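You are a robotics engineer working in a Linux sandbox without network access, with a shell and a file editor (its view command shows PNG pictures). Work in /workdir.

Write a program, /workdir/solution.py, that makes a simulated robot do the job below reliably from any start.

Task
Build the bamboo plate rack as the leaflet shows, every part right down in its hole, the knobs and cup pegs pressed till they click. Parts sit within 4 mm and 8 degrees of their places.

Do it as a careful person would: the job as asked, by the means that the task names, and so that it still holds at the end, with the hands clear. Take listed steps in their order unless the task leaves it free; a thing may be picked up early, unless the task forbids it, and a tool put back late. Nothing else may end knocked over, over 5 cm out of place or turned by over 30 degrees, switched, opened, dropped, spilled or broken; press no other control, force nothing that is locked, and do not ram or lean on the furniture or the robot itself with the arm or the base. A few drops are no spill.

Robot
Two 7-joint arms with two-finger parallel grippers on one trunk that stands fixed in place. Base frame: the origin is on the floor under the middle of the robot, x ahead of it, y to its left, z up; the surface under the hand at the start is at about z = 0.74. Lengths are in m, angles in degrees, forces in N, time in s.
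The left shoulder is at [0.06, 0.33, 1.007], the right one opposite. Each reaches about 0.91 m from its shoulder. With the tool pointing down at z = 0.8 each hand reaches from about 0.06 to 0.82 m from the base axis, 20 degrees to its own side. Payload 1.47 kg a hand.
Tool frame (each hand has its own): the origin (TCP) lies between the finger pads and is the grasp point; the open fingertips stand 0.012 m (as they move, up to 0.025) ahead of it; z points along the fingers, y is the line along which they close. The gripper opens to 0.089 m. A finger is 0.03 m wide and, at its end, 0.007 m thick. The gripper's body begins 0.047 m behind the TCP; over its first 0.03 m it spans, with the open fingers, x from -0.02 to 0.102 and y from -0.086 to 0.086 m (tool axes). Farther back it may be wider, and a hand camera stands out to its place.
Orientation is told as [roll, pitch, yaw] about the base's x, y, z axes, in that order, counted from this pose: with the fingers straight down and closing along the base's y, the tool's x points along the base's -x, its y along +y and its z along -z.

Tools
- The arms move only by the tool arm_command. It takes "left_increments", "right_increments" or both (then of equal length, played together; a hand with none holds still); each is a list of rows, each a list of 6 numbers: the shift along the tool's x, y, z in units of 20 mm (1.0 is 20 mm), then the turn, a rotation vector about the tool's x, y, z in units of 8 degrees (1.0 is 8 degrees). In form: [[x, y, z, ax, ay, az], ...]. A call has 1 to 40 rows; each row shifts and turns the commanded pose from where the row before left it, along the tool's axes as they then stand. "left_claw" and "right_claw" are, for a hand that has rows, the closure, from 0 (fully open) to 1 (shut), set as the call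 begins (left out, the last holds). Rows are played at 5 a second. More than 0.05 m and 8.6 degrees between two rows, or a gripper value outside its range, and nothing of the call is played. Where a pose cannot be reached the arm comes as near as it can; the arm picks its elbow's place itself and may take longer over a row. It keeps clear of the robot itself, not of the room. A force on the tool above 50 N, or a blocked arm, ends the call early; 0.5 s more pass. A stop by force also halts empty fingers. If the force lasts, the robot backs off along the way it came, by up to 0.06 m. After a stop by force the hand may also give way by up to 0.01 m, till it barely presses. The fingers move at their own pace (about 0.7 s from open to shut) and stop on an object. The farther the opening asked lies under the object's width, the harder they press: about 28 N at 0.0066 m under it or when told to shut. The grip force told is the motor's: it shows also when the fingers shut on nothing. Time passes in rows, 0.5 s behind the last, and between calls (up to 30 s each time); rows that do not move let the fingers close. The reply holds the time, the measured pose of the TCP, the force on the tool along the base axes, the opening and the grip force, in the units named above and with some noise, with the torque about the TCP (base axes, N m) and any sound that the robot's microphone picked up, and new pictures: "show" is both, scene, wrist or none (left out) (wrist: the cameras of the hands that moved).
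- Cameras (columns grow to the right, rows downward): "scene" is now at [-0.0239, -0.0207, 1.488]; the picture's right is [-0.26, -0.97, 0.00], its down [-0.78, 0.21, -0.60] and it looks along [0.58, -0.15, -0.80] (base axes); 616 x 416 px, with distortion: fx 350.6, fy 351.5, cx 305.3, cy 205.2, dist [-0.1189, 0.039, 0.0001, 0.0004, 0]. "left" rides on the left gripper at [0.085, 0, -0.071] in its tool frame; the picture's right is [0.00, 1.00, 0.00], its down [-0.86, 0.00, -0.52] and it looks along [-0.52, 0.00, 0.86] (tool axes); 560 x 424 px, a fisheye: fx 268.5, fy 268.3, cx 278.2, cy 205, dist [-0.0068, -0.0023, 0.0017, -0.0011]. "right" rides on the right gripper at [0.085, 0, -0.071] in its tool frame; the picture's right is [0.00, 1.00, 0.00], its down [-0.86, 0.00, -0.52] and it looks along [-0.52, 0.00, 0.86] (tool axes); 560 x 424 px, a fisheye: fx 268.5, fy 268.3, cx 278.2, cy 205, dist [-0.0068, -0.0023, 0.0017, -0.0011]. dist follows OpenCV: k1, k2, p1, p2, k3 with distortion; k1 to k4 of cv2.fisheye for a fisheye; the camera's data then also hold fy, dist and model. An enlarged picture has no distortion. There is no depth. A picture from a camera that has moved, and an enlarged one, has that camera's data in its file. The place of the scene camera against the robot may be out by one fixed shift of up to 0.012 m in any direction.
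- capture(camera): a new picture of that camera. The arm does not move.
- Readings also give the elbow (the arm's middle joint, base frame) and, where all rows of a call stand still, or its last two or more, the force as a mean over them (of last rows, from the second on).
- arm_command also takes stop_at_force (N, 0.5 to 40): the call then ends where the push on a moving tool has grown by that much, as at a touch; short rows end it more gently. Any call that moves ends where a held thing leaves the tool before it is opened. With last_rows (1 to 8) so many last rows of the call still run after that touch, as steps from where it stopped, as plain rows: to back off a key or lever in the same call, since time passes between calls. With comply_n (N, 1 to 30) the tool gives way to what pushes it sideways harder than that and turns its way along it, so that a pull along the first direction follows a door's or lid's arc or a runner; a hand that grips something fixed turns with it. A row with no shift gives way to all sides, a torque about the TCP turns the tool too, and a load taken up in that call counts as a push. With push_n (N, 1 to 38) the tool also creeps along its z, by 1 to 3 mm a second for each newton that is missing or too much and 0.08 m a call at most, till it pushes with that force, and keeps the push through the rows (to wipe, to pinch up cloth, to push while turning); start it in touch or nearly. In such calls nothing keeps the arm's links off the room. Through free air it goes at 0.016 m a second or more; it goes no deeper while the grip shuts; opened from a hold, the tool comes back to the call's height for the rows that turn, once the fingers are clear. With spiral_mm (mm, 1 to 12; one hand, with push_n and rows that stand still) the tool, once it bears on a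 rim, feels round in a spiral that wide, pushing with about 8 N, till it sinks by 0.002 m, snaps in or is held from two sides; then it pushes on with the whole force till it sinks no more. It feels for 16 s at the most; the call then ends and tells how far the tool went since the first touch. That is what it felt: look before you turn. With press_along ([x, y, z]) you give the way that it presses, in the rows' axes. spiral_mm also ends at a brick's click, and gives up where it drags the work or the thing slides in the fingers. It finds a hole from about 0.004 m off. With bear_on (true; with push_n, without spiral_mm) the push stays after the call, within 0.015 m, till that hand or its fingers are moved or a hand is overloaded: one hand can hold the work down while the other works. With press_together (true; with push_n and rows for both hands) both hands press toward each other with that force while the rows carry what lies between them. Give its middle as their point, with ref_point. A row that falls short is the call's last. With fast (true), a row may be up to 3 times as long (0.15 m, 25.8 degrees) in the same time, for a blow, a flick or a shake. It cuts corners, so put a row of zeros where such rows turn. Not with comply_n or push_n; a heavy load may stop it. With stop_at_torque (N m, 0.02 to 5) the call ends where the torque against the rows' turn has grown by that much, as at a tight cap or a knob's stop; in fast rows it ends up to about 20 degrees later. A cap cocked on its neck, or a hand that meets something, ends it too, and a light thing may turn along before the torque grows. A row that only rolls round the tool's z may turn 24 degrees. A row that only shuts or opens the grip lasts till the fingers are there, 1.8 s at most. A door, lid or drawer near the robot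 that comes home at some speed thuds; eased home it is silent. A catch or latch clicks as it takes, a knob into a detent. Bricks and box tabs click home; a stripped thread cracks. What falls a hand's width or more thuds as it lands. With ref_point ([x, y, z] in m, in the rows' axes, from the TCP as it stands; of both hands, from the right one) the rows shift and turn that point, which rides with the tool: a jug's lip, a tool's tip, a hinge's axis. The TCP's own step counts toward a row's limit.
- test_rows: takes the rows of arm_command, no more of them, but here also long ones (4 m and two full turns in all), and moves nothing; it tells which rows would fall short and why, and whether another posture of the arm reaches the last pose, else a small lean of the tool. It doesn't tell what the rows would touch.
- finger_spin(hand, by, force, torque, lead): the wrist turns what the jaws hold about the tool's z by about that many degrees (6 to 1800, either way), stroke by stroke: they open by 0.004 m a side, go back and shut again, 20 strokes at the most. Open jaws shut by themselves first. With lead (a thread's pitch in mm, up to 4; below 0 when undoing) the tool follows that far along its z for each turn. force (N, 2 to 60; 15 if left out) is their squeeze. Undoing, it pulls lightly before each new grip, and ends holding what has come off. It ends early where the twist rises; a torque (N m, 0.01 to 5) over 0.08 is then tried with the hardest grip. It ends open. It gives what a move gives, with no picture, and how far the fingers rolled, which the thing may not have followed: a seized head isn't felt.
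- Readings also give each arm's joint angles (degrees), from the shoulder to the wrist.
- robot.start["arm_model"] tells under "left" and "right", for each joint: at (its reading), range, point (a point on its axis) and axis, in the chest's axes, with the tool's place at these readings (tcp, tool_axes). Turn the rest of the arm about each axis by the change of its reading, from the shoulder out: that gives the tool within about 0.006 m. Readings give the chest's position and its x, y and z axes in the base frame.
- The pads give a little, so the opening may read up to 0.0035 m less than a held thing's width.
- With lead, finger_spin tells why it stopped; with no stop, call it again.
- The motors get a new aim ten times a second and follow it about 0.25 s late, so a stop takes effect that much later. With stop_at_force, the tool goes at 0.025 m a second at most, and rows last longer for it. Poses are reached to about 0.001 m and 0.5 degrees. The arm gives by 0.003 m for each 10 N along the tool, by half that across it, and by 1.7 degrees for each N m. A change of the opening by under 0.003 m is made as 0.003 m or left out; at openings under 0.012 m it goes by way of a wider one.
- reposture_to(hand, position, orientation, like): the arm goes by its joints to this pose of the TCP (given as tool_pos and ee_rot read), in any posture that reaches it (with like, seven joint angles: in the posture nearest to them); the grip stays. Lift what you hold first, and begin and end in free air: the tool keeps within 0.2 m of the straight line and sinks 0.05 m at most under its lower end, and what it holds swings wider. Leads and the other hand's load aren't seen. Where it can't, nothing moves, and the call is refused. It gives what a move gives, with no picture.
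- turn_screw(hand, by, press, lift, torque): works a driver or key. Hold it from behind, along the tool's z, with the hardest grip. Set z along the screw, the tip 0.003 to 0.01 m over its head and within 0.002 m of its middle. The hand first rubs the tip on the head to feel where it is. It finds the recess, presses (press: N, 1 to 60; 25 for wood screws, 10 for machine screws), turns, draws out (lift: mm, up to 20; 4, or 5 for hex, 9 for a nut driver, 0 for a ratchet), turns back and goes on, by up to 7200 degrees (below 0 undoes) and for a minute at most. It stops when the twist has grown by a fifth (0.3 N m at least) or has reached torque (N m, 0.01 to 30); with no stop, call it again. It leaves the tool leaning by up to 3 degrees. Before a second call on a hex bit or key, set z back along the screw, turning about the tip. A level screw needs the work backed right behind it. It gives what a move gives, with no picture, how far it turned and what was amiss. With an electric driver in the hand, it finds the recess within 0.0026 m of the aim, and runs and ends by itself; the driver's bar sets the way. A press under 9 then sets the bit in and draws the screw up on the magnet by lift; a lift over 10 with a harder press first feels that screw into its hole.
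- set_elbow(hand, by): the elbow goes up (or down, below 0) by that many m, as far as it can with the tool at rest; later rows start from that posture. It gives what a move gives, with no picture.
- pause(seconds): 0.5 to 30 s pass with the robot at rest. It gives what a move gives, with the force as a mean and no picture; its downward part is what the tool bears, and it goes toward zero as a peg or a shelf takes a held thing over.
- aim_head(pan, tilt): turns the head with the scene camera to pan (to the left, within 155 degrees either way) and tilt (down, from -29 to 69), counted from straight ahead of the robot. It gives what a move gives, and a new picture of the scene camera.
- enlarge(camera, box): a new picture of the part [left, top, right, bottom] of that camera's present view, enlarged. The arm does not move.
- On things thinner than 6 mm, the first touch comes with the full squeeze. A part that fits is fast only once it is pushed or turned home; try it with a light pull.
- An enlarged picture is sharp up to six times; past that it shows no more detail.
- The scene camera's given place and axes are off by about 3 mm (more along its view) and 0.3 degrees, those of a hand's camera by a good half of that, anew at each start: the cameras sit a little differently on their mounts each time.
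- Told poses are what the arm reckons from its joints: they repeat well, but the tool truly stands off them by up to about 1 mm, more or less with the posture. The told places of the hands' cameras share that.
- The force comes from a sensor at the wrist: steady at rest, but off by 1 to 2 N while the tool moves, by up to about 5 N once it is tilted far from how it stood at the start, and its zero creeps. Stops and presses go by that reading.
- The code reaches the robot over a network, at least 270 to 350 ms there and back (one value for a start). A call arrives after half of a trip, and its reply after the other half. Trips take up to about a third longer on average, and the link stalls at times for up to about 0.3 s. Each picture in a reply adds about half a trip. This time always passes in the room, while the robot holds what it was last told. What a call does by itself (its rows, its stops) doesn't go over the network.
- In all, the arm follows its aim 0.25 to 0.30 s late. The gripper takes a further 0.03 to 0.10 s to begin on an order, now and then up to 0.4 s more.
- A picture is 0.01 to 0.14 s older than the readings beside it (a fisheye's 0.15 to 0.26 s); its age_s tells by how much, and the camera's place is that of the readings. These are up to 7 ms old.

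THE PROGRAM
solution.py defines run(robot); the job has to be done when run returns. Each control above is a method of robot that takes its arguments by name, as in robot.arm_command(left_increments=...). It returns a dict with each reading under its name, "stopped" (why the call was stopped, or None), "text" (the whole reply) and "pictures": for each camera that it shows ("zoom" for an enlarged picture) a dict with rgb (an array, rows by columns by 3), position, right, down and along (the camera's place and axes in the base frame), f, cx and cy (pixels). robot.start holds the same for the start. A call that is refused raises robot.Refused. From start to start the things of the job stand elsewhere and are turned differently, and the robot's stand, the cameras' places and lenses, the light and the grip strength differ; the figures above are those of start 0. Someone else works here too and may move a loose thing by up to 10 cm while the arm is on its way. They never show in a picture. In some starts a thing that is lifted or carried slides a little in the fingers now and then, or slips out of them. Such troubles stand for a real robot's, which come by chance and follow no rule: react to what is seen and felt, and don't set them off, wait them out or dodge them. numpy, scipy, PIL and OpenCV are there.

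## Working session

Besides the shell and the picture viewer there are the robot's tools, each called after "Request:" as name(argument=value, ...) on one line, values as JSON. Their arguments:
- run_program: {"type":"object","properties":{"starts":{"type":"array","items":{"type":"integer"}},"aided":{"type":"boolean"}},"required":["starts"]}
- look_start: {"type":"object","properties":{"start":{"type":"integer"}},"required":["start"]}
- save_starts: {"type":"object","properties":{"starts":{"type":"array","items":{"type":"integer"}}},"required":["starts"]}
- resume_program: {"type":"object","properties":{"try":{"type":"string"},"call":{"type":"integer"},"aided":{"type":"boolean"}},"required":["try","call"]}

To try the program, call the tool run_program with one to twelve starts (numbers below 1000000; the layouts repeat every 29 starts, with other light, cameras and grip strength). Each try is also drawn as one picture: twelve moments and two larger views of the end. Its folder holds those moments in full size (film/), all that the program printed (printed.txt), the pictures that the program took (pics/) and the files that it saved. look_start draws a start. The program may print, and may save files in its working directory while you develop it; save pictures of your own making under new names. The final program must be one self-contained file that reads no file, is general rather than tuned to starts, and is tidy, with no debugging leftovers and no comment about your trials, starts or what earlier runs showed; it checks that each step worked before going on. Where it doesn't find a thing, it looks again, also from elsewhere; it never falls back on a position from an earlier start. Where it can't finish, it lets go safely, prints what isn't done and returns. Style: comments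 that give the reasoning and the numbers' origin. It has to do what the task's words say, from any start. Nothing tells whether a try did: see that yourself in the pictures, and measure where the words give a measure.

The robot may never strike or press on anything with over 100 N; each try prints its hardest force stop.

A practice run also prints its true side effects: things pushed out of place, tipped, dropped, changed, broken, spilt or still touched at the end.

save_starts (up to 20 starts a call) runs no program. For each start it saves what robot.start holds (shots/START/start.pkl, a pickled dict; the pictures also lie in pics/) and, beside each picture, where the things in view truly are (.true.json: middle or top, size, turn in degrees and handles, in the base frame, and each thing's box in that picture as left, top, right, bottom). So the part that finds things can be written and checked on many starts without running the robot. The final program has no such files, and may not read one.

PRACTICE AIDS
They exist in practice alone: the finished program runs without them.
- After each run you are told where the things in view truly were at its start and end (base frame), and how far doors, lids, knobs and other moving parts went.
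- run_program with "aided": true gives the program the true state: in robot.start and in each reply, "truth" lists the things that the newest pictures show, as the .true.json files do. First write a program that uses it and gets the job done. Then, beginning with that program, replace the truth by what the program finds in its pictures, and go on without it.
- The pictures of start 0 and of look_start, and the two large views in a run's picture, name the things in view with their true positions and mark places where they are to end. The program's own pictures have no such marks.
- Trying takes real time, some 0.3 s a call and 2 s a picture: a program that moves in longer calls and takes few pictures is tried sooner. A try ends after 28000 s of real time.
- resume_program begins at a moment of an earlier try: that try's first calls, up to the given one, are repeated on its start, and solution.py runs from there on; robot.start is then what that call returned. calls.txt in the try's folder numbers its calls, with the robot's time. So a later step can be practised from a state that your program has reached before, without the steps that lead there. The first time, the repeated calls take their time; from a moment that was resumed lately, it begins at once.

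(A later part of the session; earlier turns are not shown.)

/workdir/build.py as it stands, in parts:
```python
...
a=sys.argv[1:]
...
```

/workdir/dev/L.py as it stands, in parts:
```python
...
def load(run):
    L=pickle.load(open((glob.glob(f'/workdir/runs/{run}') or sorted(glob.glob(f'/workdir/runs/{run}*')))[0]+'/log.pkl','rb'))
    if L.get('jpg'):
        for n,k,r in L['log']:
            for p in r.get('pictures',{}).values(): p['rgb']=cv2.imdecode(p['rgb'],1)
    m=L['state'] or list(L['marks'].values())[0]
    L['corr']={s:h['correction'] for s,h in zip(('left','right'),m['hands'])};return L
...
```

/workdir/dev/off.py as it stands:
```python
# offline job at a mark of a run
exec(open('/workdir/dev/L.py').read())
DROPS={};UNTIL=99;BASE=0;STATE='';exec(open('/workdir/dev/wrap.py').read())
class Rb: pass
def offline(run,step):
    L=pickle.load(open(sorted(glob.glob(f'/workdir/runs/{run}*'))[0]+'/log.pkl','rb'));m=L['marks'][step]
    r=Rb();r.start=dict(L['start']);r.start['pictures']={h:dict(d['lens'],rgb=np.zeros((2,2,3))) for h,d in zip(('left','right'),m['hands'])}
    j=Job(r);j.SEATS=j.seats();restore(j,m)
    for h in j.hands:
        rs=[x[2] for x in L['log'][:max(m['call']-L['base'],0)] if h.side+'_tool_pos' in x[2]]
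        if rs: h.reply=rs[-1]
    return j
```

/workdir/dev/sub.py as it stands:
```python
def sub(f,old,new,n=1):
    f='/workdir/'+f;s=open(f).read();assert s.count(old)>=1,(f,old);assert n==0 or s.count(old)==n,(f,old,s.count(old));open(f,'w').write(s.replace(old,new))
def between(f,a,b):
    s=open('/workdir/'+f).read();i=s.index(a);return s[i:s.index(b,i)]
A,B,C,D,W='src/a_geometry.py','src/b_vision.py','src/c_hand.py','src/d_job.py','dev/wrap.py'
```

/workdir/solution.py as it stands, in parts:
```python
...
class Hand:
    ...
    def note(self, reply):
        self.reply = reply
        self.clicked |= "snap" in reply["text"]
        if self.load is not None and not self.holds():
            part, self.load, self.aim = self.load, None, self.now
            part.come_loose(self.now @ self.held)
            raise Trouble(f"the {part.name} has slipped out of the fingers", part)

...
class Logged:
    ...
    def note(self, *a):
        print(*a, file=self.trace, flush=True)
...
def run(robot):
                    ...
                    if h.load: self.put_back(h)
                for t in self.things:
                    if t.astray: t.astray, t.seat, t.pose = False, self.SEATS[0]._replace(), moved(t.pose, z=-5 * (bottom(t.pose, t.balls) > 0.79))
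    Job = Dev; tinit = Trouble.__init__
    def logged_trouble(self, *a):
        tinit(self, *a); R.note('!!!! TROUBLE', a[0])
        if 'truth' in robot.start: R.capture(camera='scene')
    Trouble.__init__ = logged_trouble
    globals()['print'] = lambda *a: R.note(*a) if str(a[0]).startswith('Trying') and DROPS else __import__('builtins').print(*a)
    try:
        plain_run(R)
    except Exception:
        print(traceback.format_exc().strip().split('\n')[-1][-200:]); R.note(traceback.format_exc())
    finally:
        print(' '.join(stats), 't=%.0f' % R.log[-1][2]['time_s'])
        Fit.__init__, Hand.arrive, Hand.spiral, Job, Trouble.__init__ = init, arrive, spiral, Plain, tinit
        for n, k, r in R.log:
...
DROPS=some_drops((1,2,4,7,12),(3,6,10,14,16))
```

Request:
run_program(starts=[1,2,7,8,9,15,16,17], aided=true)

```text
start 1: the program crashed; ended at 3 s after 1 calls; force stops 0; side effects: none; picture: runs/029_start1/film.png
truly, at the start (base frame, m): plate rack frame middle [0.474, -0.018, 0.758], turned -87.0 degrees; plate hoop middle [0.405, 0.231, 0.791], turned 12.0 degrees; plate hoop middle [0.445, 0.239, 0.791], turned 12.0 degrees; plate hoop middle [0.484, 0.247, 0.791], turned 12.0 degrees; plate hoop middle [0.523, 0.256, 0.791], turned 12.0 degrees; plate hoop middle [0.562, 0.264, 0.791], turned 12.0 degrees; plate hoop middle [0.601, 0.272, 0.791], turned 12.0 degrees; plate hoop middle [0.64, 0.28, 0.791], turned 12.0 degrees; cup rail middle [0.286, 0.009, 0.748], turned -89.0 degrees; rack post middle [0.559, -0.246, 0.813], turned -84.0 degrees; rack post middle [0.565, -0.306, 0.813], turned -84.0 degrees; spoon pot middle [0.358, -0.419, 0.782], turned 60.0 degrees; post knob middle [0.305, -0.219, 0.751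], turned 109.0 degrees; post knob middle [0.3, -0.315, 0.751], turned -170.0 degrees; cup peg middle [0.499, -0.253, 0.787], turned -84.0 degrees; cup peg middle [0.505, -0.312, 0.787], turned -84.0 degrees
truly, at the end (base frame, m): plate rack frame middle [0.474, -0.018, 0.758], turned -87.0 degrees; plate hoop middle [0.405, 0.231, 0.791], turned 12.0 degrees; plate hoop middle [0.445, 0.239, 0.791], turned 12.0 degrees; plate hoop middle [0.484, 0.247, 0.791], turned 12.0 degrees; plate hoop middle [0.523, 0.256, 0.791], turned 12.0 degrees; plate hoop middle [0.562, 0.264, 0.791], turned 12.0 degrees; plate hoop middle [0.601, 0.272, 0.791], turned 12.0 degrees; plate hoop middle [0.64, 0.28, 0.791], turned 12.0 degrees; cup rail middle [0.286, 0.009, 0.748], turned -89.0 degrees; rack post middle [0.559, -0.246, 0.813], turned -84.0 degrees; rack post middle [0.565, -0.306, 0.813], turned -84.0 degrees; spoon pot middle [0.358, -0.419, 0.782], turned 60.0 degrees; post knob middle [0.305, -0.219, 0.751], turned 109.0 degrees; post knob middle [0.3, -0.315, 0.751], turned -170.0 degrees; cup peg middle [0.499, -0.253, 0.787], turned -84.0 degrees; cup peg middle [0.505, -0.312, 0.787], turned -84.0 degrees

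          ~~~~~~~~~~~~^^^^^^
  File "solution.py", line 1141, in survey
    hand.swing(self.rest(hand), hand.arm.posture(self.rest(hand)))
    ~~~~~~~~~~^^^^^^^^^^^^^^^^^^^^^^^^^^^^^^^^^^^^^^^^^^^^^^^^^^^^
  File "solution.py", line 898, in swing
    self.note(self.robot.reposture_to(hand=self.side, position=goal[:3, 3].tolist(),
              ~~~~~~~~~~~~~~~~~~~~~~~^^^^^^^^^^^^^^^^^^^^^^^^^^^^^^^^^^^^^^^^^^^^^^^
                                      orientation=angles.tolist(), like=(joints / DEG).tolist()))
                                      ^^^^^^^^^^^^^^^^^^^^^^^^^^^^^^^^^^^^^^^^^^^^^^^^^^^^^^^^^^
  File "solution.py", line 1792, in call
    self.note('%d t=%.1f %s n=%d' % (len(self.log) + BASE, r['time_s'], side[0], len(k.get(side + '_increments', []))), r[side + '_tool_pos'], r[side + '_ee_rot'], 'F', r[side + '_force'], 'w', r[side + '_width'], r[side + '_gripper_force'],
    ~~~~~~~~~^^^^^^^^^^^^^^^^^^^^^^^^^^^^^^^^^^^^^^^^^^^^^^^^^^^^^^^^^^^^^^^^^^^^^^^^^^^^^^^^^^^^^^^^^^^^^^^^^^^^^^^^^^^^^^^^^^^^^^^^^^^^^^^^^^^^^^^^^^^^^^^^^^^^^^^^^^^^^^^^^^^^^^^^^^^^^^^^^^^^^^^^^^^^^^^^^^^^^^^^^^^^^^^^^^^^^^^^^^^^^^^^^^^^
              {a[-8:]: (round(b, 2) if isinstance(b, float) else b) for a, b in o.items()}, 'J', r[side + '_joint angles'], re.sub(r'the force on the tool changed.*?got', '', ' '.join(extra))[:260])
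              ^^^^^^^^^^^^^^^^^^^^^^^^^^^^^^^^^^^^^^^^^^^^^^^^^^^^^^^^^^^^^^^^^^^^^^^^^^^^^^^^^^^^^^^^^^^^^^^^^^^^^^^^^^^^^^^^^^^^^^^^^^^^^^^^^^^^^^^^^^^^^^^^^^^^^^^^^^^^^^^^^^^^^^^^^^^^^^^^^^^^^^^^
  File "solution.py", line 1783, in note
    print(*a, file=self.trace, flush=True)
    ~~~~~^^^^^^^^^^^^^^^^^^^^^^^^^^^^^^^^^
TypeError: run.<locals>.<lambda>() got an unexpected keyword argument 'file'

During handling of the above exception, another exception occurred:

Traceback (most recent call last):
  File "solution.py", line 1949, in run
    print(traceback.format_exc().strip().split('\n')[-1][-200:]); R.note(traceback.format_exc())
                                                                  ~~~~~~^^^^^^^^^^^^^^^^^^^^^^^^
  File "solution.py", line 1783, in note
    print(*a, file=self.trace, flush=True)
    ~~~~~^^^^^^^^^^^^^^^^^^^^^^^^^^^^^^^^^
TypeError: run.<locals>.<lambda>() got an unexpected keyword argument 'file'

start 2: the program crashed; ended at 2 s after 1 calls; force stops 0; side effects: none; picture: runs/029_start2/film.png
truly, at the start (base frame, m): plate rack frame middle [0.546, -0.121, 0.758], turned -90.0 degrees; plate hoop middle [0.352, 0.189, 0.791], turned -5.0 degrees; plate hoop middle [0.392, 0.186, 0.791], turned -5.0 degrees; plate hoop middle [0.432, 0.182, 0.791], turned -5.0 degrees; plate hoop middle [0.472, 0.179, 0.791], turned -5.0 degrees; plate hoop middle [0.512, 0.175, 0.791], turned -5.0 degrees; plate hoop middle [0.552, 0.172, 0.791], turned -5.0 degrees; plate hoop middle [0.592, 0.168, 0.791], turned -5.0 degrees; cup rail middle [0.378, -0.116, 0.748], turned 73.0 degrees; rack post middle [0.604, -0.375, 0.813], turned -96.0 degrees; rack post middle [0.598, -0.435, 0.813], turned -96.0 degrees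; spoon pot middle [0.462, -0.523, 0.782], turned -54.0 degrees; post knob middle [0.33, -0.33, 0.751], turned 85.0 degrees; post knob middle [0.399, -0.435, 0.751], turned 102.0 degrees; cup peg middle [0.544, -0.369, 0.787], turned -96.0 degrees; cup peg middle [0.538, -0.429, 0.787], turned -96.0 degrees
truly, at the end (base frame, m): plate rack frame middle [0.546, -0.121, 0.758], turned -90.0 degrees; plate hoop middle [0.352, 0.189, 0.791], turned -5.0 degrees; plate hoop middle [0.392, 0.186, 0.791], turned -5.0 degrees; plate hoop middle [0.432, 0.182, 0.791], turned -5.0 degrees; plate hoop middle [0.472, 0.179, 0.791], turned -5.0 degrees; plate hoop middle [0.512, 0.175, 0.791], turned -5.0 degrees; plate hoop middle [0.552, 0.172, 0.791], turned -5.0 degrees; plate hoop middle [0.592, 0.168, 0.791], turned -5.0 degrees; cup rail middle [0.378, -0.116, 0.748], turned 73.0 degrees; rack post middle [0.604, -0.375, 0.813], turned -96.0 degrees; rack post middle [0.598, -0.435, 0.813], turned -96.0 degrees; spoon pot middle [0.462, -0.523, 0.782], turned -54.0 degrees; post knob middle [0.33, -0.33, 0.751], turned 85.0 degrees; post knob middle [0.399, -0.435, 0.751], turned 102.0 degrees; cup peg middle [0.544, -0.369, 0.787], turned -96.0 degrees; cup peg middle [0.538, -0.429, 0.787], turned -96.0 degrees

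          ~~~~~~~~~~~~^^^^^^
  File "solution.py", line 1141, in survey
    hand.swing(self.rest(hand), hand.arm.posture(self.rest(hand)))
    ~~~~~~~~~~^^^^^^^^^^^^^^^^^^^^^^^^^^^^^^^^^^^^^^^^^^^^^^^^^^^^
  File "solution.py", line 898, in swing
    self.note(self.robot.reposture_to(hand=self.side, position=goal[:3, 3].tolist(),
              ~~~~~~~~~~~~~~~~~~~~~~~^^^^^^^^^^^^^^^^^^^^^^^^^^^^^^^^^^^^^^^^^^^^^^^
                                      orientation=angles.tolist(), like=(joints / DEG).tolist()))
                                      ^^^^^^^^^^^^^^^^^^^^^^^^^^^^^^^^^^^^^^^^^^^^^^^^^^^^^^^^^^
  File "solution.py", line 1792, in call
    self.note('%d t=%.1f %s n=%d' % (len(self.log) + BASE, r['time_s'], side[0], len(k.get(side + '_increments', []))), r[side + '_tool_pos'], r[side + '_ee_rot'], 'F', r[side + '_force'], 'w', r[side + '_width'], r[side + '_gripper_force'],
    ~~~~~~~~~^^^^^^^^^^^^^^^^^^^^^^^^^^^^^^^^^^^^^^^^^^^^^^^^^^^^^^^^^^^^^^^^^^^^^^^^^^^^^^^^^^^^^^^^^^^^^^^^^^^^^^^^^^^^^^^^^^^^^^^^^^^^^^^^^^^^^^^^^^^^^^^^^^^^^^^^^^^^^^^^^^^^^^^^^^^^^^^^^^^^^^^^^^^^^^^^^^^^^^^^^^^^^^^^^^^^^^^^^^^^^^^^^^^^
              {a[-8:]: (round(b, 2) if isinstance(b, float) else b) for a, b in o.items()}, 'J', r[side + '_joint angles'], re.sub(r'the force on the tool changed.*?got', '', ' '.join(extra))[:260])
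              ^^^^^^^^^^^^^^^^^^^^^^^^^^^^^^^^^^^^^^^^^^^^^^^^^^^^^^^^^^^^^^^^^^^^^^^^^^^^^^^^^^^^^^^^^^^^^^^^^^^^^^^^^^^^^^^^^^^^^^^^^^^^^^^^^^^^^^^^^^^^^^^^^^^^^^^^^^^^^^^^^^^^^^^^^^^^^^^^^^^^^^^^
  File "solution.py", line 1783, in note
    print(*a, file=self.trace, flush=True)
    ~~~~~^^^^^^^^^^^^^^^^^^^^^^^^^^^^^^^^^
TypeError: run.<locals>.<lambda>() got an unexpected keyword argument 'file'

During handling of the above exception, another exception occurred:

Traceback (most recent call last):
  File "solution.py", line 1949, in run
    print(traceback.format_exc().strip().split('\n')[-1][-200:]); R.note(traceback.format_exc())
                                                                  ~~~~~~^^^^^^^^^^^^^^^^^^^^^^^^
  File "solution.py", line 1783, in note
    print(*a, file=self.trace, flush=True)
    ~~~~~^^^^^^^^^^^^^^^^^^^^^^^^^^^^^^^^^
TypeError: run.<locals>.<lambda>() got an unexpected keyword argument 'file'

start 7: the program crashed; ended at 2 s after 1 calls; force stops 0; side effects: none; picture: runs/029_start7/film.png
truly, at the start (base frame, m): plate rack frame middle [0.594, 0.024, 0.758], turned -93.0 degrees; plate hoop middle [0.389, 0.328, 0.791], turned -2.0 degrees; plate hoop middle [0.429, 0.327, 0.791], turned -2.0 degrees; plate hoop middle [0.469, 0.326, 0.791], turned -2.0 degrees; plate hoop middle [0.509, 0.325, 0.791], turned -2.0 degrees; plate hoop middle [0.549, 0.324, 0.791], turned -2.0 degrees; plate hoop middle [0.589, 0.323, 0.791], turned -2.0 degrees; plate hoop middle [0.629, 0.322, 0.791], turned -2.0 degrees; cup rail middle [0.44, 0.041, 0.748], turned -94.0 degrees; rack post middle [0.662, -0.231, 0.813], turned -99.0 degrees; rack post middle [0.652, -0.29, 0.813], turned -99.0 degrees; spoon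 pot middle [0.439, -0.423, 0.782], turned 95.0 degrees; post knob middle [0.435, -0.194, 0.751], turned 77.0 degrees; post knob middle [0.425, -0.355, 0.751], turned -36.0 degrees; cup peg middle [0.603, -0.221, 0.787], turned -99.0 degrees; cup peg middle [0.593, -0.28, 0.787], turned -99.0 degrees
truly, at the end (base frame, m): plate rack frame middle [0.594, 0.024, 0.758], turned -93.0 degrees; plate hoop middle [0.389, 0.328, 0.791], turned -2.0 degrees; plate hoop middle [0.429, 0.327, 0.791], turned -2.0 degrees; plate hoop middle [0.469, 0.326, 0.791], turned -2.0 degrees; plate hoop middle [0.509, 0.325, 0.791], turned -2.0 degrees; plate hoop middle [0.549, 0.324, 0.791], turned -2.0 degrees; plate hoop middle [0.589, 0.323, 0.791], turned -2.0 degrees; plate hoop middle [0.629, 0.322, 0.791], turned -2.0 degrees; cup rail middle [0.44, 0.041, 0.748], turned -94.0 degrees; rack post middle [0.662, -0.231, 0.813], turned -99.0 degrees; rack post middle [0.652, -0.29, 0.813], turned -99.0 degrees; spoon pot middle [0.439, -0.423, 0.782], turned 95.0 degrees; post knob middle [0.435, -0.194, 0.751], turned 77.0 degrees; post knob middle [0.425, -0.355, 0.751], turned -36.0 degrees; cup peg middle [0.603, -0.221, 0.787], turned -99.0 degrees; cup peg middle [0.593, -0.28, 0.787], turned -99.0 degrees

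          ~~~~~~~~~~~~^^^^^^
  File "solution.py", line 1141, in survey
    hand.swing(self.rest(hand), hand.arm.posture(self.rest(hand)))
    ~~~~~~~~~~^^^^^^^^^^^^^^^^^^^^^^^^^^^^^^^^^^^^^^^^^^^^^^^^^^^^
  File "solution.py", line 898, in swing
    self.note(self.robot.reposture_to(hand=self.side, position=goal[:3, 3].tolist(),
              ~~~~~~~~~~~~~~~~~~~~~~~^^^^^^^^^^^^^^^^^^^^^^^^^^^^^^^^^^^^^^^^^^^^^^^
                                      orientation=angles.tolist(), like=(joints / DEG).tolist()))
                                      ^^^^^^^^^^^^^^^^^^^^^^^^^^^^^^^^^^^^^^^^^^^^^^^^^^^^^^^^^^
  File "solution.py", line 1792, in call
    self.note('%d t=%.1f %s n=%d' % (len(self.log) + BASE, r['time_s'], side[0], len(k.get(side + '_increments', []))), r[side + '_tool_pos'], r[side + '_ee_rot'], 'F', r[side + '_force'], 'w', r[side + '_width'], r[side + '_gripper_force'],
    ~~~~~~~~~^^^^^^^^^^^^^^^^^^^^^^^^^^^^^^^^^^^^^^^^^^^^^^^^^^^^^^^^^^^^^^^^^^^^^^^^^^^^^^^^^^^^^^^^^^^^^^^^^^^^^^^^^^^^^^^^^^^^^^^^^^^^^^^^^^^^^^^^^^^^^^^^^^^^^^^^^^^^^^^^^^^^^^^^^^^^^^^^^^^^^^^^^^^^^^^^^^^^^^^^^^^^^^^^^^^^^^^^^^^^^^^^^^^^
              {a[-8:]: (round(b, 2) if isinstance(b, float) else b) for a, b in o.items()}, 'J', r[side + '_joint angles'], re.sub(r'the force on the tool changed.*?got', '', ' '.join(extra))[:260])
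              ^^^^^^^^^^^^^^^^^^^^^^^^^^^^^^^^^^^^^^^^^^^^^^^^^^^^^^^^^^^^^^^^^^^^^^^^^^^^^^^^^^^^^^^^^^^^^^^^^^^^^^^^^^^^^^^^^^^^^^^^^^^^^^^^^^^^^^^^^^^^^^^^^^^^^^^^^^^^^^^^^^^^^^^^^^^^^^^^^^^^^^^^
  File "solution.py", line 1783, in note
    print(*a, file=self.trace, flush=True)
    ~~~~~^^^^^^^^^^^^^^^^^^^^^^^^^^^^^^^^^
TypeError: run.<locals>.<lambda>() got an unexpected keyword argument 'file'

During handling of the above exception, another exception occurred:

Traceback (most recent call last):
  File "solution.py", line 1949, in run
    print(traceback.format_exc().strip().split('\n')[-1][-200:]); R.note(traceback.format_exc())
                                                                  ~~~~~~^^^^^^^^^^^^^^^^^^^^^^^^
  File "solution.py", line 1783, in note
    print(*a, file=self.trace, flush=True)
    ~~~~~^^^^^^^^^^^^^^^^^^^^^^^^^^^^^^^^^
TypeError: run.<locals>.<lambda>() got an unexpected keyword argument 'file'

start 8: the program crashed; ended at 2 s after 1 calls; force stops 0; side effects: none; picture: runs/029_start8/film.png
truly, at the start (base frame, m): plate rack frame middle [0.502, -0.004, 0.758], turned -86.0 degrees; plate hoop middle [0.478, 0.251, 0.791], turned -1.0 degrees; plate hoop middle [0.518, 0.25, 0.791], turned -1.0 degrees; plate hoop middle [0.558, 0.249, 0.791], turned -1.0 degrees; plate hoop middle [0.598, 0.248, 0.791], turned -1.0 degrees; plate hoop middle [0.638, 0.247, 0.791], turned -1.0 degrees; plate hoop middle [0.678, 0.246, 0.791], turned -1.0 degrees; plate hoop middle [0.718, 0.245, 0.791], turned -1.0 degrees; cup rail middle [0.361, -0.043, 0.748], turned -88.0 degrees; rack post middle [0.573, -0.289, 0.813], turned -85.0 degrees; rack post middle [0.578, -0.349, 0.813], turned -85.0 degrees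; spoon pot middle [0.49, -0.477, 0.782], turned 9.0 degrees; post knob middle [0.356, -0.291, 0.751], turned 178.0 degrees; post knob middle [0.382, -0.377, 0.751], turned -70.0 degrees; cup peg middle [0.513, -0.295, 0.787], turned -85.0 degrees; cup peg middle [0.518, -0.354, 0.787], turned -85.0 degrees
truly, at the end (base frame, m): plate rack frame middle [0.502, -0.004, 0.758], turned -86.0 degrees; plate hoop middle [0.478, 0.251, 0.791], turned -1.0 degrees; plate hoop middle [0.518, 0.25, 0.791], turned -1.0 degrees; plate hoop middle [0.558, 0.249, 0.791], turned -1.0 degrees; plate hoop middle [0.598, 0.248, 0.791], turned -1.0 degrees; plate hoop middle [0.638, 0.247, 0.791], turned -1.0 degrees; plate hoop middle [0.678, 0.246, 0.791], turned -1.0 degrees; plate hoop middle [0.718, 0.245, 0.791], turned -1.0 degrees; cup rail middle [0.361, -0.043, 0.748], turned -88.0 degrees; rack post middle [0.573, -0.289, 0.813], turned -85.0 degrees; rack post middle [0.578, -0.349, 0.813], turned -85.0 degrees; spoon pot middle [0.49, -0.477, 0.782], turned 9.0 degrees; post knob middle [0.356, -0.291, 0.751], turned 178.0 degrees; post knob middle [0.382, -0.377, 0.751], turned -70.0 degrees; cup peg middle [0.513, -0.295, 0.787], turned -85.0 degrees; cup peg middle [0.518, -0.354, 0.787], turned -85.0 degrees

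          ~~~~~~~~~~~~^^^^^^
  File "solution.py", line 1141, in survey
    hand.swing(self.rest(hand), hand.arm.posture(self.rest(hand)))
    ~~~~~~~~~~^^^^^^^^^^^^^^^^^^^^^^^^^^^^^^^^^^^^^^^^^^^^^^^^^^^^
  File "solution.py", line 898, in swing
    self.note(self.robot.reposture_to(hand=self.side, position=goal[:3, 3].tolist(),
              ~~~~~~~~~~~~~~~~~~~~~~~^^^^^^^^^^^^^^^^^^^^^^^^^^^^^^^^^^^^^^^^^^^^^^^
                                      orientation=angles.tolist(), like=(joints / DEG).tolist()))
                                      ^^^^^^^^^^^^^^^^^^^^^^^^^^^^^^^^^^^^^^^^^^^^^^^^^^^^^^^^^^
  File "solution.py", line 1792, in call
    self.note('%d t=%.1f %s n=%d' % (len(self.log) + BASE, r['time_s'], side[0], len(k.get(side + '_increments', []))), r[side + '_tool_pos'], r[side + '_ee_rot'], 'F', r[side + '_force'], 'w', r[side + '_width'], r[side + '_gripper_force'],
    ~~~~~~~~~^^^^^^^^^^^^^^^^^^^^^^^^^^^^^^^^^^^^^^^^^^^^^^^^^^^^^^^^^^^^^^^^^^^^^^^^^^^^^^^^^^^^^^^^^^^^^^^^^^^^^^^^^^^^^^^^^^^^^^^^^^^^^^^^^^^^^^^^^^^^^^^^^^^^^^^^^^^^^^^^^^^^^^^^^^^^^^^^^^^^^^^^^^^^^^^^^^^^^^^^^^^^^^^^^^^^^^^^^^^^^^^^^^^^
              {a[-8:]: (round(b, 2) if isinstance(b, float) else b) for a, b in o.items()}, 'J', r[side + '_joint angles'], re.sub(r'the force on the tool changed.*?got', '', ' '.join(extra))[:260])
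              ^^^^^^^^^^^^^^^^^^^^^^^^^^^^^^^^^^^^^^^^^^^^^^^^^^^^^^^^^^^^^^^^^^^^^^^^^^^^^^^^^^^^^^^^^^^^^^^^^^^^^^^^^^^^^^^^^^^^^^^^^^^^^^^^^^^^^^^^^^^^^^^^^^^^^^^^^^^^^^^^^^^^^^^^^^^^^^^^^^^^^^^^
  File "solution.py", line 1783, in note
    print(*a, file=self.trace, flush=True)
    ~~~~~^^^^^^^^^^^^^^^^^^^^^^^^^^^^^^^^^
TypeError: run.<locals>.<lambda>() got an unexpected keyword argument 'file'

During handling of the above exception, another exception occurred:

Traceback (most recent call last):
  File "solution.py", line 1949, in run
    print(traceback.format_exc().strip().split('\n')[-1][-200:]); R.note(traceback.format_exc())
                                                                  ~~~~~~^^^^^^^^^^^^^^^^^^^^^^^^
  File "solution.py", line 1783, in note
    print(*a, file=self.trace, flush=True)
    ~~~~~^^^^^^^^^^^^^^^^^^^^^^^^^^^^^^^^^
TypeError: run.<locals>.<lambda>() got an unexpected keyword argument 'file'

start 9: the program crashed; ended at 2 s after 1 calls; force stops 0; side effects: none; picture: runs/029_start9/film.png
truly, at the start (base frame, m): plate rack frame middle [0.449, -0.003, 0.758], turned -86.0 degrees; plate hoop middle [0.34, 0.284, 0.791], turned 5.0 degrees; plate hoop middle [0.38, 0.287, 0.791], turned 5.0 degrees; plate hoop middle [0.419, 0.291, 0.791], turned 5.0 degrees; plate hoop middle [0.459, 0.294, 0.791], turned 5.0 degrees; plate hoop middle [0.499, 0.298, 0.791], turned 5.0 degrees; plate hoop middle [0.539, 0.301, 0.791], turned 5.0 degrees; plate hoop middle [0.579, 0.304, 0.791], turned 5.0 degrees; cup rail middle [0.275, -0.012, 0.748], turned -105.0 degrees; rack post middle [0.471, -0.242, 0.813], turned -94.0 degrees; rack post middle [0.467, -0.302, 0.813], turned -94.0 degrees; spoon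 pot middle [0.346, -0.481, 0.782], turned 153.0 degrees; post knob middle [0.283, -0.237, 0.751], turned -5.0 degrees; post knob middle [0.372, -0.382, 0.751], turned -161.0 degrees; cup peg middle [0.411, -0.238, 0.787], turned -94.0 degrees; cup peg middle [0.407, -0.298, 0.787], turned -94.0 degrees
truly, at the end (base frame, m): plate rack frame middle [0.449, -0.003, 0.758], turned -86.0 degrees; plate hoop middle [0.34, 0.284, 0.791], turned 5.0 degrees; plate hoop middle [0.38, 0.287, 0.791], turned 5.0 degrees; plate hoop middle [0.419, 0.291, 0.791], turned 5.0 degrees; plate hoop middle [0.459, 0.294, 0.791], turned 5.0 degrees; plate hoop middle [0.499, 0.298, 0.791], turned 5.0 degrees; plate hoop middle [0.539, 0.301, 0.791], turned 5.0 degrees; plate hoop middle [0.579, 0.304, 0.791], turned 5.0 degrees; cup rail middle [0.275, -0.012, 0.748], turned -105.0 degrees; rack post middle [0.471, -0.242, 0.813], turned -94.0 degrees; rack post middle [0.467, -0.302, 0.813], turned -94.0 degrees; spoon pot middle [0.346, -0.481, 0.782], turned 153.0 degrees; post knob middle [0.283, -0.237, 0.751], turned -5.0 degrees; post knob middle [0.372, -0.382, 0.751], turned -161.0 degrees; cup peg middle [0.411, -0.238, 0.787], turned -94.0 degrees; cup peg middle [0.407, -0.298, 0.787], turned -94.0 degrees

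          ~~~~~~~~~~~~^^^^^^
  File "solution.py", line 1141, in survey
    hand.swing(self.rest(hand), hand.arm.posture(self.rest(hand)))
    ~~~~~~~~~~^^^^^^^^^^^^^^^^^^^^^^^^^^^^^^^^^^^^^^^^^^^^^^^^^^^^
  File "solution.py", line 898, in swing
    self.note(self.robot.reposture_to(hand=self.side, position=goal[:3, 3].tolist(),
              ~~~~~~~~~~~~~~~~~~~~~~~^^^^^^^^^^^^^^^^^^^^^^^^^^^^^^^^^^^^^^^^^^^^^^^
                                      orientation=angles.tolist(), like=(joints / DEG).tolist()))
                                      ^^^^^^^^^^^^^^^^^^^^^^^^^^^^^^^^^^^^^^^^^^^^^^^^^^^^^^^^^^
  File "solution.py", line 1792, in call
    self.note('%d t=%.1f %s n=%d' % (len(self.log) + BASE, r['time_s'], side[0], len(k.get(side + '_increments', []))), r[side + '_tool_pos'], r[side + '_ee_rot'], 'F', r[side + '_force'], 'w', r[side + '_width'], r[side + '_gripper_force'],
    ~~~~~~~~~^^^^^^^^^^^^^^^^^^^^^^^^^^^^^^^^^^^^^^^^^^^^^^^^^^^^^^^^^^^^^^^^^^^^^^^^^^^^^^^^^^^^^^^^^^^^^^^^^^^^^^^^^^^^^^^^^^^^^^^^^^^^^^^^^^^^^^^^^^^^^^^^^^^^^^^^^^^^^^^^^^^^^^^^^^^^^^^^^^^^^^^^^^^^^^^^^^^^^^^^^^^^^^^^^^^^^^^^^^^^^^^^^^^^
              {a[-8:]: (round(b, 2) if isinstance(b, float) else b) for a, b in o.items()}, 'J', r[side + '_joint angles'], re.sub(r'the force on the tool changed.*?got', '', ' '.join(extra))[:260])
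              ^^^^^^^^^^^^^^^^^^^^^^^^^^^^^^^^^^^^^^^^^^^^^^^^^^^^^^^^^^^^^^^^^^^^^^^^^^^^^^^^^^^^^^^^^^^^^^^^^^^^^^^^^^^^^^^^^^^^^^^^^^^^^^^^^^^^^^^^^^^^^^^^^^^^^^^^^^^^^^^^^^^^^^^^^^^^^^^^^^^^^^^^
  File "solution.py", line 1783, in note
    print(*a, file=self.trace, flush=True)
    ~~~~~^^^^^^^^^^^^^^^^^^^^^^^^^^^^^^^^^
TypeError: run.<locals>.<lambda>() got an unexpected keyword argument 'file'

During handling of the above exception, another exception occurred:

Traceback (most recent call last):
  File "solution.py", line 1949, in run
    print(traceback.format_exc().strip().split('\n')[-1][-200:]); R.note(traceback.format_exc())
                                                                  ~~~~~~^^^^^^^^^^^^^^^^^^^^^^^^
  File "solution.py", line 1783, in note
    print(*a, file=self.trace, flush=True)
    ~~~~~^^^^^^^^^^^^^^^^^^^^^^^^^^^^^^^^^
TypeError: run.<locals>.<lambda>() got an unexpected keyword argument 'file'

start 15: the program crashed; ended at 3 s after 1 calls; force stops 0; side effects: none; picture: runs/029_start15/film.png
truly, at the start (base frame, m): plate rack frame middle [0.51, 0.028, 0.758], turned -96.0 degrees; plate hoop middle [0.439, 0.313, 0.791], turned 2.0 degrees; plate hoop middle [0.479, 0.315, 0.791], turned 2.0 degrees; plate hoop middle [0.519, 0.316, 0.791], turned 2.0 degrees; plate hoop middle [0.559, 0.317, 0.791], turned 2.0 degrees; plate hoop middle [0.599, 0.318, 0.791], turned 2.0 degrees; plate hoop middle [0.639, 0.319, 0.791], turned 2.0 degrees; plate hoop middle [0.679, 0.32, 0.791], turned 2.0 degrees; cup rail middle [0.346, 0.03, 0.748], turned -92.0 degrees; rack post middle [0.56, -0.21, 0.813], turned -83.0 degrees; rack post middle [0.567, -0.27, 0.813], turned -83.0 degrees; spoon pot middle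 [0.403, -0.379, 0.782], turned -15.0 degrees; post knob middle [0.375, -0.222, 0.751], turned -83.0 degrees; post knob middle [0.375, -0.287, 0.751], turned 145.0 degrees; cup peg middle [0.5, -0.217, 0.787], turned -83.0 degrees; cup peg middle [0.507, -0.276, 0.787], turned -83.0 degrees
truly, at the end (base frame, m): plate rack frame middle [0.51, 0.028, 0.758], turned -96.0 degrees; plate hoop middle [0.439, 0.313, 0.791], turned 2.0 degrees; plate hoop middle [0.479, 0.315, 0.791], turned 2.0 degrees; plate hoop middle [0.519, 0.316, 0.791], turned 2.0 degrees; plate hoop middle [0.559, 0.317, 0.791], turned 2.0 degrees; plate hoop middle [0.599, 0.318, 0.791], turned 2.0 degrees; plate hoop middle [0.639, 0.319, 0.791], turned 2.0 degrees; plate hoop middle [0.679, 0.32, 0.791], turned 2.0 degrees; cup rail middle [0.346, 0.03, 0.748], turned -92.0 degrees; rack post middle [0.56, -0.21, 0.813], turned -83.0 degrees; rack post middle [0.567, -0.27, 0.813], turned -83.0 degrees; spoon pot middle [0.403, -0.379, 0.782], turned -15.0 degrees; post knob middle [0.375, -0.222, 0.751], turned -83.0 degrees; post knob middle [0.375, -0.287, 0.751], turned 145.0 degrees; cup peg middle [0.5, -0.217, 0.787], turned -83.0 degrees; cup peg middle [0.507, -0.276, 0.787], turned -83.0 degrees

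          ~~~~~~~~~~~~^^^^^^
  File "solution.py", line 1141, in survey
    hand.swing(self.rest(hand), hand.arm.posture(self.rest(hand)))
    ~~~~~~~~~~^^^^^^^^^^^^^^^^^^^^^^^^^^^^^^^^^^^^^^^^^^^^^^^^^^^^
  File "solution.py", line 898, in swing
    self.note(self.robot.reposture_to(hand=self.side, position=goal[:3, 3].tolist(),
              ~~~~~~~~~~~~~~~~~~~~~~~^^^^^^^^^^^^^^^^^^^^^^^^^^^^^^^^^^^^^^^^^^^^^^^
                                      orientation=angles.tolist(), like=(joints / DEG).tolist()))
                                      ^^^^^^^^^^^^^^^^^^^^^^^^^^^^^^^^^^^^^^^^^^^^^^^^^^^^^^^^^^
  File "solution.py", line 1792, in call
    self.note('%d t=%.1f %s n=%d' % (len(self.log) + BASE, r['time_s'], side[0], len(k.get(side + '_increments', []))), r[side + '_tool_pos'], r[side + '_ee_rot'], 'F', r[side + '_force'], 'w', r[side + '_width'], r[side + '_gripper_force'],
    ~~~~~~~~~^^^^^^^^^^^^^^^^^^^^^^^^^^^^^^^^^^^^^^^^^^^^^^^^^^^^^^^^^^^^^^^^^^^^^^^^^^^^^^^^^^^^^^^^^^^^^^^^^^^^^^^^^^^^^^^^^^^^^^^^^^^^^^^^^^^^^^^^^^^^^^^^^^^^^^^^^^^^^^^^^^^^^^^^^^^^^^^^^^^^^^^^^^^^^^^^^^^^^^^^^^^^^^^^^^^^^^^^^^^^^^^^^^^^
              {a[-8:]: (round(b, 2) if isinstance(b, float) else b) for a, b in o.items()}, 'J', r[side + '_joint angles'], re.sub(r'the force on the tool changed.*?got', '', ' '.join(extra))[:260])
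              ^^^^^^^^^^^^^^^^^^^^^^^^^^^^^^^^^^^^^^^^^^^^^^^^^^^^^^^^^^^^^^^^^^^^^^^^^^^^^^^^^^^^^^^^^^^^^^^^^^^^^^^^^^^^^^^^^^^^^^^^^^^^^^^^^^^^^^^^^^^^^^^^^^^^^^^^^^^^^^^^^^^^^^^^^^^^^^^^^^^^^^^^
  File "solution.py", line 1783, in note
    print(*a, file=self.trace, flush=True)
    ~~~~~^^^^^^^^^^^^^^^^^^^^^^^^^^^^^^^^^
TypeError: run.<locals>.<lambda>() got an unexpected keyword argument 'file'

During handling of the above exception, another exception occurred:

Traceback (most recent call last):
  File "solution.py", line 1949, in run
    print(traceback.format_exc().strip().split('\n')[-1][-200:]); R.note(traceback.format_exc())
                                                                  ~~~~~~^^^^^^^^^^^^^^^^^^^^^^^^
  File "solution.py", line 1783, in note
    print(*a, file=self.trace, flush=True)
    ~~~~~^^^^^^^^^^^^^^^^^^^^^^^^^^^^^^^^^
TypeError: run.<locals>.<lambda>() got an unexpected keyword argument 'file'

start 16: the program crashed; ended at 2 s after 1 calls; force stops 0; side effects: none; picture: runs/029_start16/film.png
truly, at the start (base frame, m): plate rack frame middle [0.483, -0.003, 0.758], turned -77.0 degrees; plate hoop middle [0.311, 0.257, 0.791], turned 2.0 degrees; plate hoop middle [0.351, 0.259, 0.791], turned 2.0 degrees; plate hoop middle [0.391, 0.26, 0.791], turned 2.0 degrees; plate hoop middle [0.431, 0.261, 0.791], turned 2.0 degrees; plate hoop middle [0.471, 0.262, 0.791], turned 2.0 degrees; plate hoop middle [0.511, 0.263, 0.791], turned 2.0 degrees; plate hoop middle [0.551, 0.265, 0.791], turned 2.0 degrees; cup rail middle [0.31, 0.008, 0.748], turned -93.0 degrees; rack post middle [0.562, -0.248, 0.813], turned -86.0 degrees; rack post middle [0.566, -0.308, 0.813], turned -86.0 degrees; spoon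 pot middle [0.306, -0.355, 0.782], turned 64.0 degrees; post knob middle [0.296, -0.204, 0.751], turned -92.0 degrees; post knob middle [0.473, -0.393, 0.751], turned 108.0 degrees; cup peg middle [0.502, -0.252, 0.787], turned -86.0 degrees; cup peg middle [0.506, -0.312, 0.787], turned -86.0 degrees
truly, at the end (base frame, m): plate rack frame middle [0.483, -0.003, 0.758], turned -77.0 degrees; plate hoop middle [0.311, 0.257, 0.791], turned 2.0 degrees; plate hoop middle [0.351, 0.259, 0.791], turned 2.0 degrees; plate hoop middle [0.391, 0.26, 0.791], turned 2.0 degrees; plate hoop middle [0.431, 0.261, 0.791], turned 2.0 degrees; plate hoop middle [0.471, 0.262, 0.791], turned 2.0 degrees; plate hoop middle [0.511, 0.263, 0.791], turned 2.0 degrees; plate hoop middle [0.551, 0.265, 0.791], turned 2.0 degrees; cup rail middle [0.31, 0.008, 0.748], turned -93.0 degrees; rack post middle [0.562, -0.248, 0.813], turned -86.0 degrees; rack post middle [0.566, -0.308, 0.813], turned -86.0 degrees; spoon pot middle [0.306, -0.355, 0.782], turned 64.0 degrees; post knob middle [0.296, -0.204, 0.751], turned -92.0 degrees; post knob middle [0.473, -0.393, 0.751], turned 108.0 degrees; cup peg middle [0.502, -0.252, 0.787], turned -86.0 degrees; cup peg middle [0.506, -0.312, 0.787], turned -86.0 degrees

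          ~~~~~~~~~~~~^^^^^^
  File "solution.py", line 1141, in survey
    hand.swing(self.rest(hand), hand.arm.posture(self.rest(hand)))
    ~~~~~~~~~~^^^^^^^^^^^^^^^^^^^^^^^^^^^^^^^^^^^^^^^^^^^^^^^^^^^^
  File "solution.py", line 898, in swing
    self.note(self.robot.reposture_to(hand=self.side, position=goal[:3, 3].tolist(),
              ~~~~~~~~~~~~~~~~~~~~~~~^^^^^^^^^^^^^^^^^^^^^^^^^^^^^^^^^^^^^^^^^^^^^^^
                                      orientation=angles.tolist(), like=(joints / DEG).tolist()))
                                      ^^^^^^^^^^^^^^^^^^^^^^^^^^^^^^^^^^^^^^^^^^^^^^^^^^^^^^^^^^
  File "solution.py", line 1792, in call
    self.note('%d t=%.1f %s n=%d' % (len(self.log) + BASE, r['time_s'], side[0], len(k.get(side + '_increments', []))), r[side + '_tool_pos'], r[side + '_ee_rot'], 'F', r[side + '_force'], 'w', r[side + '_width'], r[side + '_gripper_force'],
    ~~~~~~~~~^^^^^^^^^^^^^^^^^^^^^^^^^^^^^^^^^^^^^^^^^^^^^^^^^^^^^^^^^^^^^^^^^^^^^^^^^^^^^^^^^^^^^^^^^^^^^^^^^^^^^^^^^^^^^^^^^^^^^^^^^^^^^^^^^^^^^^^^^^^^^^^^^^^^^^^^^^^^^^^^^^^^^^^^^^^^^^^^^^^^^^^^^^^^^^^^^^^^^^^^^^^^^^^^^^^^^^^^^^^^^^^^^^^^
              {a[-8:]: (round(b, 2) if isinstance(b, float) else b) for a, b in o.items()}, 'J', r[side + '_joint angles'], re.sub(r'the force on the tool changed.*?got', '', ' '.join(extra))[:260])
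              ^^^^^^^^^^^^^^^^^^^^^^^^^^^^^^^^^^^^^^^^^^^^^^^^^^^^^^^^^^^^^^^^^^^^^^^^^^^^^^^^^^^^^^^^^^^^^^^^^^^^^^^^^^^^^^^^^^^^^^^^^^^^^^^^^^^^^^^^^^^^^^^^^^^^^^^^^^^^^^^^^^^^^^^^^^^^^^^^^^^^^^^^
  File "solution.py", line 1783, in note
    print(*a, file=self.trace, flush=True)
    ~~~~~^^^^^^^^^^^^^^^^^^^^^^^^^^^^^^^^^
TypeError: run.<locals>.<lambda>() got an unexpected keyword argument 'file'

During handling of the above exception, another exception occurred:

Traceback (most recent call last):
  File "solution.py", line 1949, in run
    print(traceback.format_exc().strip().split('\n')[-1][-200:]); R.note(traceback.format_exc())
                                                                  ~~~~~~^^^^^^^^^^^^^^^^^^^^^^^^
  File "solution.py", line 1783, in note
    print(*a, file=self.trace, flush=True)
    ~~~~~^^^^^^^^^^^^^^^^^^^^^^^^^^^^^^^^^
TypeError: run.<locals>.<lambda>() got an unexpected keyword argument 'file'

start 17: the program crashed; ended at 3 s after 1 calls; force stops 0; side effects: none; picture: runs/029_start17/film.png
truly, at the start (base frame, m): plate rack frame middle [0.533, -0.056, 0.758], turned -80.0 degrees; plate hoop middle [0.426, 0.205, 0.791], turned 4.0 degrees; plate hoop middle [0.466, 0.208, 0.791], turned 4.0 degrees; plate hoop middle [0.506, 0.211, 0.791], turned 4.0 degrees; plate hoop middle [0.546, 0.214, 0.791], turned 4.0 degrees; plate hoop middle [0.585, 0.217, 0.791], turned 4.0 degrees; plate hoop middle [0.625, 0.22, 0.791], turned 4.0 degrees; plate hoop middle [0.665, 0.223, 0.791], turned 4.0 degrees; cup rail middle [0.366, -0.045, 0.748], turned -94.0 degrees; rack post middle [0.598, -0.315, 0.813], turned -90.0 degrees; rack post middle [0.599, -0.375, 0.813], turned -90.0 degrees; spoon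 pot middle [0.353, -0.456, 0.782], turned -93.0 degrees; post knob middle [0.347, -0.32, 0.751], turned 127.0 degrees; post knob middle [0.394, -0.326, 0.751], turned -102.0 degrees; cup peg middle [0.538, -0.316, 0.787], turned -90.0 degrees; cup peg middle [0.539, -0.376, 0.787], turned -90.0 degrees
truly, at the end (base frame, m): plate rack frame middle [0.533, -0.056, 0.758], turned -80.0 degrees; plate hoop middle [0.426, 0.205, 0.791], turned 4.0 degrees; plate hoop middle [0.466, 0.208, 0.791], turned 4.0 degrees; plate hoop middle [0.506, 0.211, 0.791], turned 4.0 degrees; plate hoop middle [0.546, 0.214, 0.791], turned 4.0 degrees; plate hoop middle [0.585, 0.217, 0.791], turned 4.0 degrees; plate hoop middle [0.625, 0.22, 0.791], turned 4.0 degrees; plate hoop middle [0.665, 0.223, 0.791], turned 4.0 degrees; cup rail middle [0.366, -0.045, 0.748], turned -94.0 degrees; rack post middle [0.598, -0.315, 0.813], turned -90.0 degrees; rack post middle [0.599, -0.375, 0.813], turned -90.0 degrees; spoon pot middle [0.353, -0.456, 0.782], turned -93.0 degrees; post knob middle [0.347, -0.32, 0.751], turned 127.0 degrees; post knob middle [0.394, -0.326, 0.751], turned -102.0 degrees; cup peg middle [0.538, -0.316, 0.787], turned -90.0 degrees; cup peg middle [0.539, -0.376, 0.787], turned -90.0 degrees

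          ~~~~~~~~~~~~^^^^^^
  File "solution.py", line 1141, in survey
    hand.swing(self.rest(hand), hand.arm.posture(self.rest(hand)))
    ~~~~~~~~~~^^^^^^^^^^^^^^^^^^^^^^^^^^^^^^^^^^^^^^^^^^^^^^^^^^^^
  File "solution.py", line 898, in swing
    self.note(self.robot.reposture_to(hand=self.side, position=goal[:3, 3].tolist(),
              ~~~~~~~~~~~~~~~~~~~~~~~^^^^^^^^^^^^^^^^^^^^^^^^^^^^^^^^^^^^^^^^^^^^^^^
                                      orientation=angles.tolist(), like=(joints / DEG).tolist()))
                                      ^^^^^^^^^^^^^^^^^^^^^^^^^^^^^^^^^^^^^^^^^^^^^^^^^^^^^^^^^^
  File "solution.py", line 1792, in call
    self.note('%d t=%.1f %s n=%d' % (len(self.log) + BASE, r['time_s'], side[0], len(k.get(side + '_increments', []))), r[side + '_tool_pos'], r[side + '_ee_rot'], 'F', r[side + '_force'], 'w', r[side + '_width'], r[side + '_gripper_force'],
    ~~~~~~~~~^^^^^^^^^^^^^^^^^^^^^^^^^^^^^^^^^^^^^^^^^^^^^^^^^^^^^^^^^^^^^^^^^^^^^^^^^^^^^^^^^^^^^^^^^^^^^^^^^^^^^^^^^^^^^^^^^^^^^^^^^^^^^^^^^^^^^^^^^^^^^^^^^^^^^^^^^^^^^^^^^^^^^^^^^^^^^^^^^^^^^^^^^^^^^^^^^^^^^^^^^^^^^^^^^^^^^^^^^^^^^^^^^^^^
              {a[-8:]: (round(b, 2) if isinstance(b, float) else b) for a, b in o.items()}, 'J', r[side + '_joint angles'], re.sub(r'the force on the tool changed.*?got', '', ' '.join(extra))[:260])
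              ^^^^^^^^^^^^^^^^^^^^^^^^^^^^^^^^^^^^^^^^^^^^^^^^^^^^^^^^^^^^^^^^^^^^^^^^^^^^^^^^^^^^^^^^^^^^^^^^^^^^^^^^^^^^^^^^^^^^^^^^^^^^^^^^^^^^^^^^^^^^^^^^^^^^^^^^^^^^^^^^^^^^^^^^^^^^^^^^^^^^^^^^
  File "solution.py", line 1783, in note
    print(*a, file=self.trace, flush=True)
    ~~~~~^^^^^^^^^^^^^^^^^^^^^^^^^^^^^^^^^
TypeError: run.<locals>.<lambda>() got an unexpected keyword argument 'file'

During handling of the above exception, another exception occurred:

Traceback (most recent call last):
  File "solution.py", line 1949, in run
    print(traceback.format_exc().strip().split('\n')[-1][-200:]); R.note(traceback.format_exc())
                                                                  ~~~~~~^^^^^^^^^^^^^^^^^^^^^^^^
  File "solution.py", line 1783, in note
    print(*a, file=self.trace, flush=True)
    ~~~~~^^^^^^^^^^^^^^^^^^^^^^^^^^^^^^^^^
TypeError: run.<locals>.<lambda>() got an unexpected keyword argument 'file'
```

```bash
cd /workdir && rm -rf runs/029_* && cat > /tmp/e.py <<'E'
exec(open('/workdir/dev/sub.py').read())
sub(W,"lambda *a: R.note(*a) if str(a[0]).startswith('Trying') and DROPS else __import__('builtins').print(*a)","lambda *a, **k: None if str(a[0]).startswith('Trying') and DROPS else __import__('builtins').print(*a, **k)")
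E
python3 /tmp/e.py; cat > dev/smoke.py <<'E'
# replays the replies of an earlier try to solution.py, as far as its calls agree
import pickle,cv2,os,runpy,sys,glob
L=pickle.load(open(sorted(glob.glob('/workdir/runs/'+(sys.argv[1] if len(sys.argv)>1 else '020_start5')+'*'))[0]+'/log.pkl','rb'))
class End(BaseException): pass
class Robot:
    start=L['start'];n=0
    class Refused(Exception): pass
    def __getattr__(s,name):
        def call(**k):
            if s.n>=min(len(L['log']),int(sys.argv[2]) if len(sys.argv)>2 else 60) or L['log'][s.n][0]!=name: print('replay ends at',s.n,name);raise End
            r=L['log'][s.n][2];s.n+=1
            for p in r.get('pictures',{}).values(): p['rgb']=cv2.imdecode(p['rgb'],1)
            return r
        return call
os.makedirs('/tmp/smoke',exist_ok=True);os.chdir('/tmp/smoke')
try: runpy.run_path('/workdir/solution.py')['run'](Robot())
except End: pass
E
DROPS="some_drops((1,2,4,7,12),(3,6,10,14,16))" python3 build.py; python3 dev/smoke.py 2>&1 | tail -5 | cut -c1-200
```

```text
replay ends at 40 arm_command
 t=80
```

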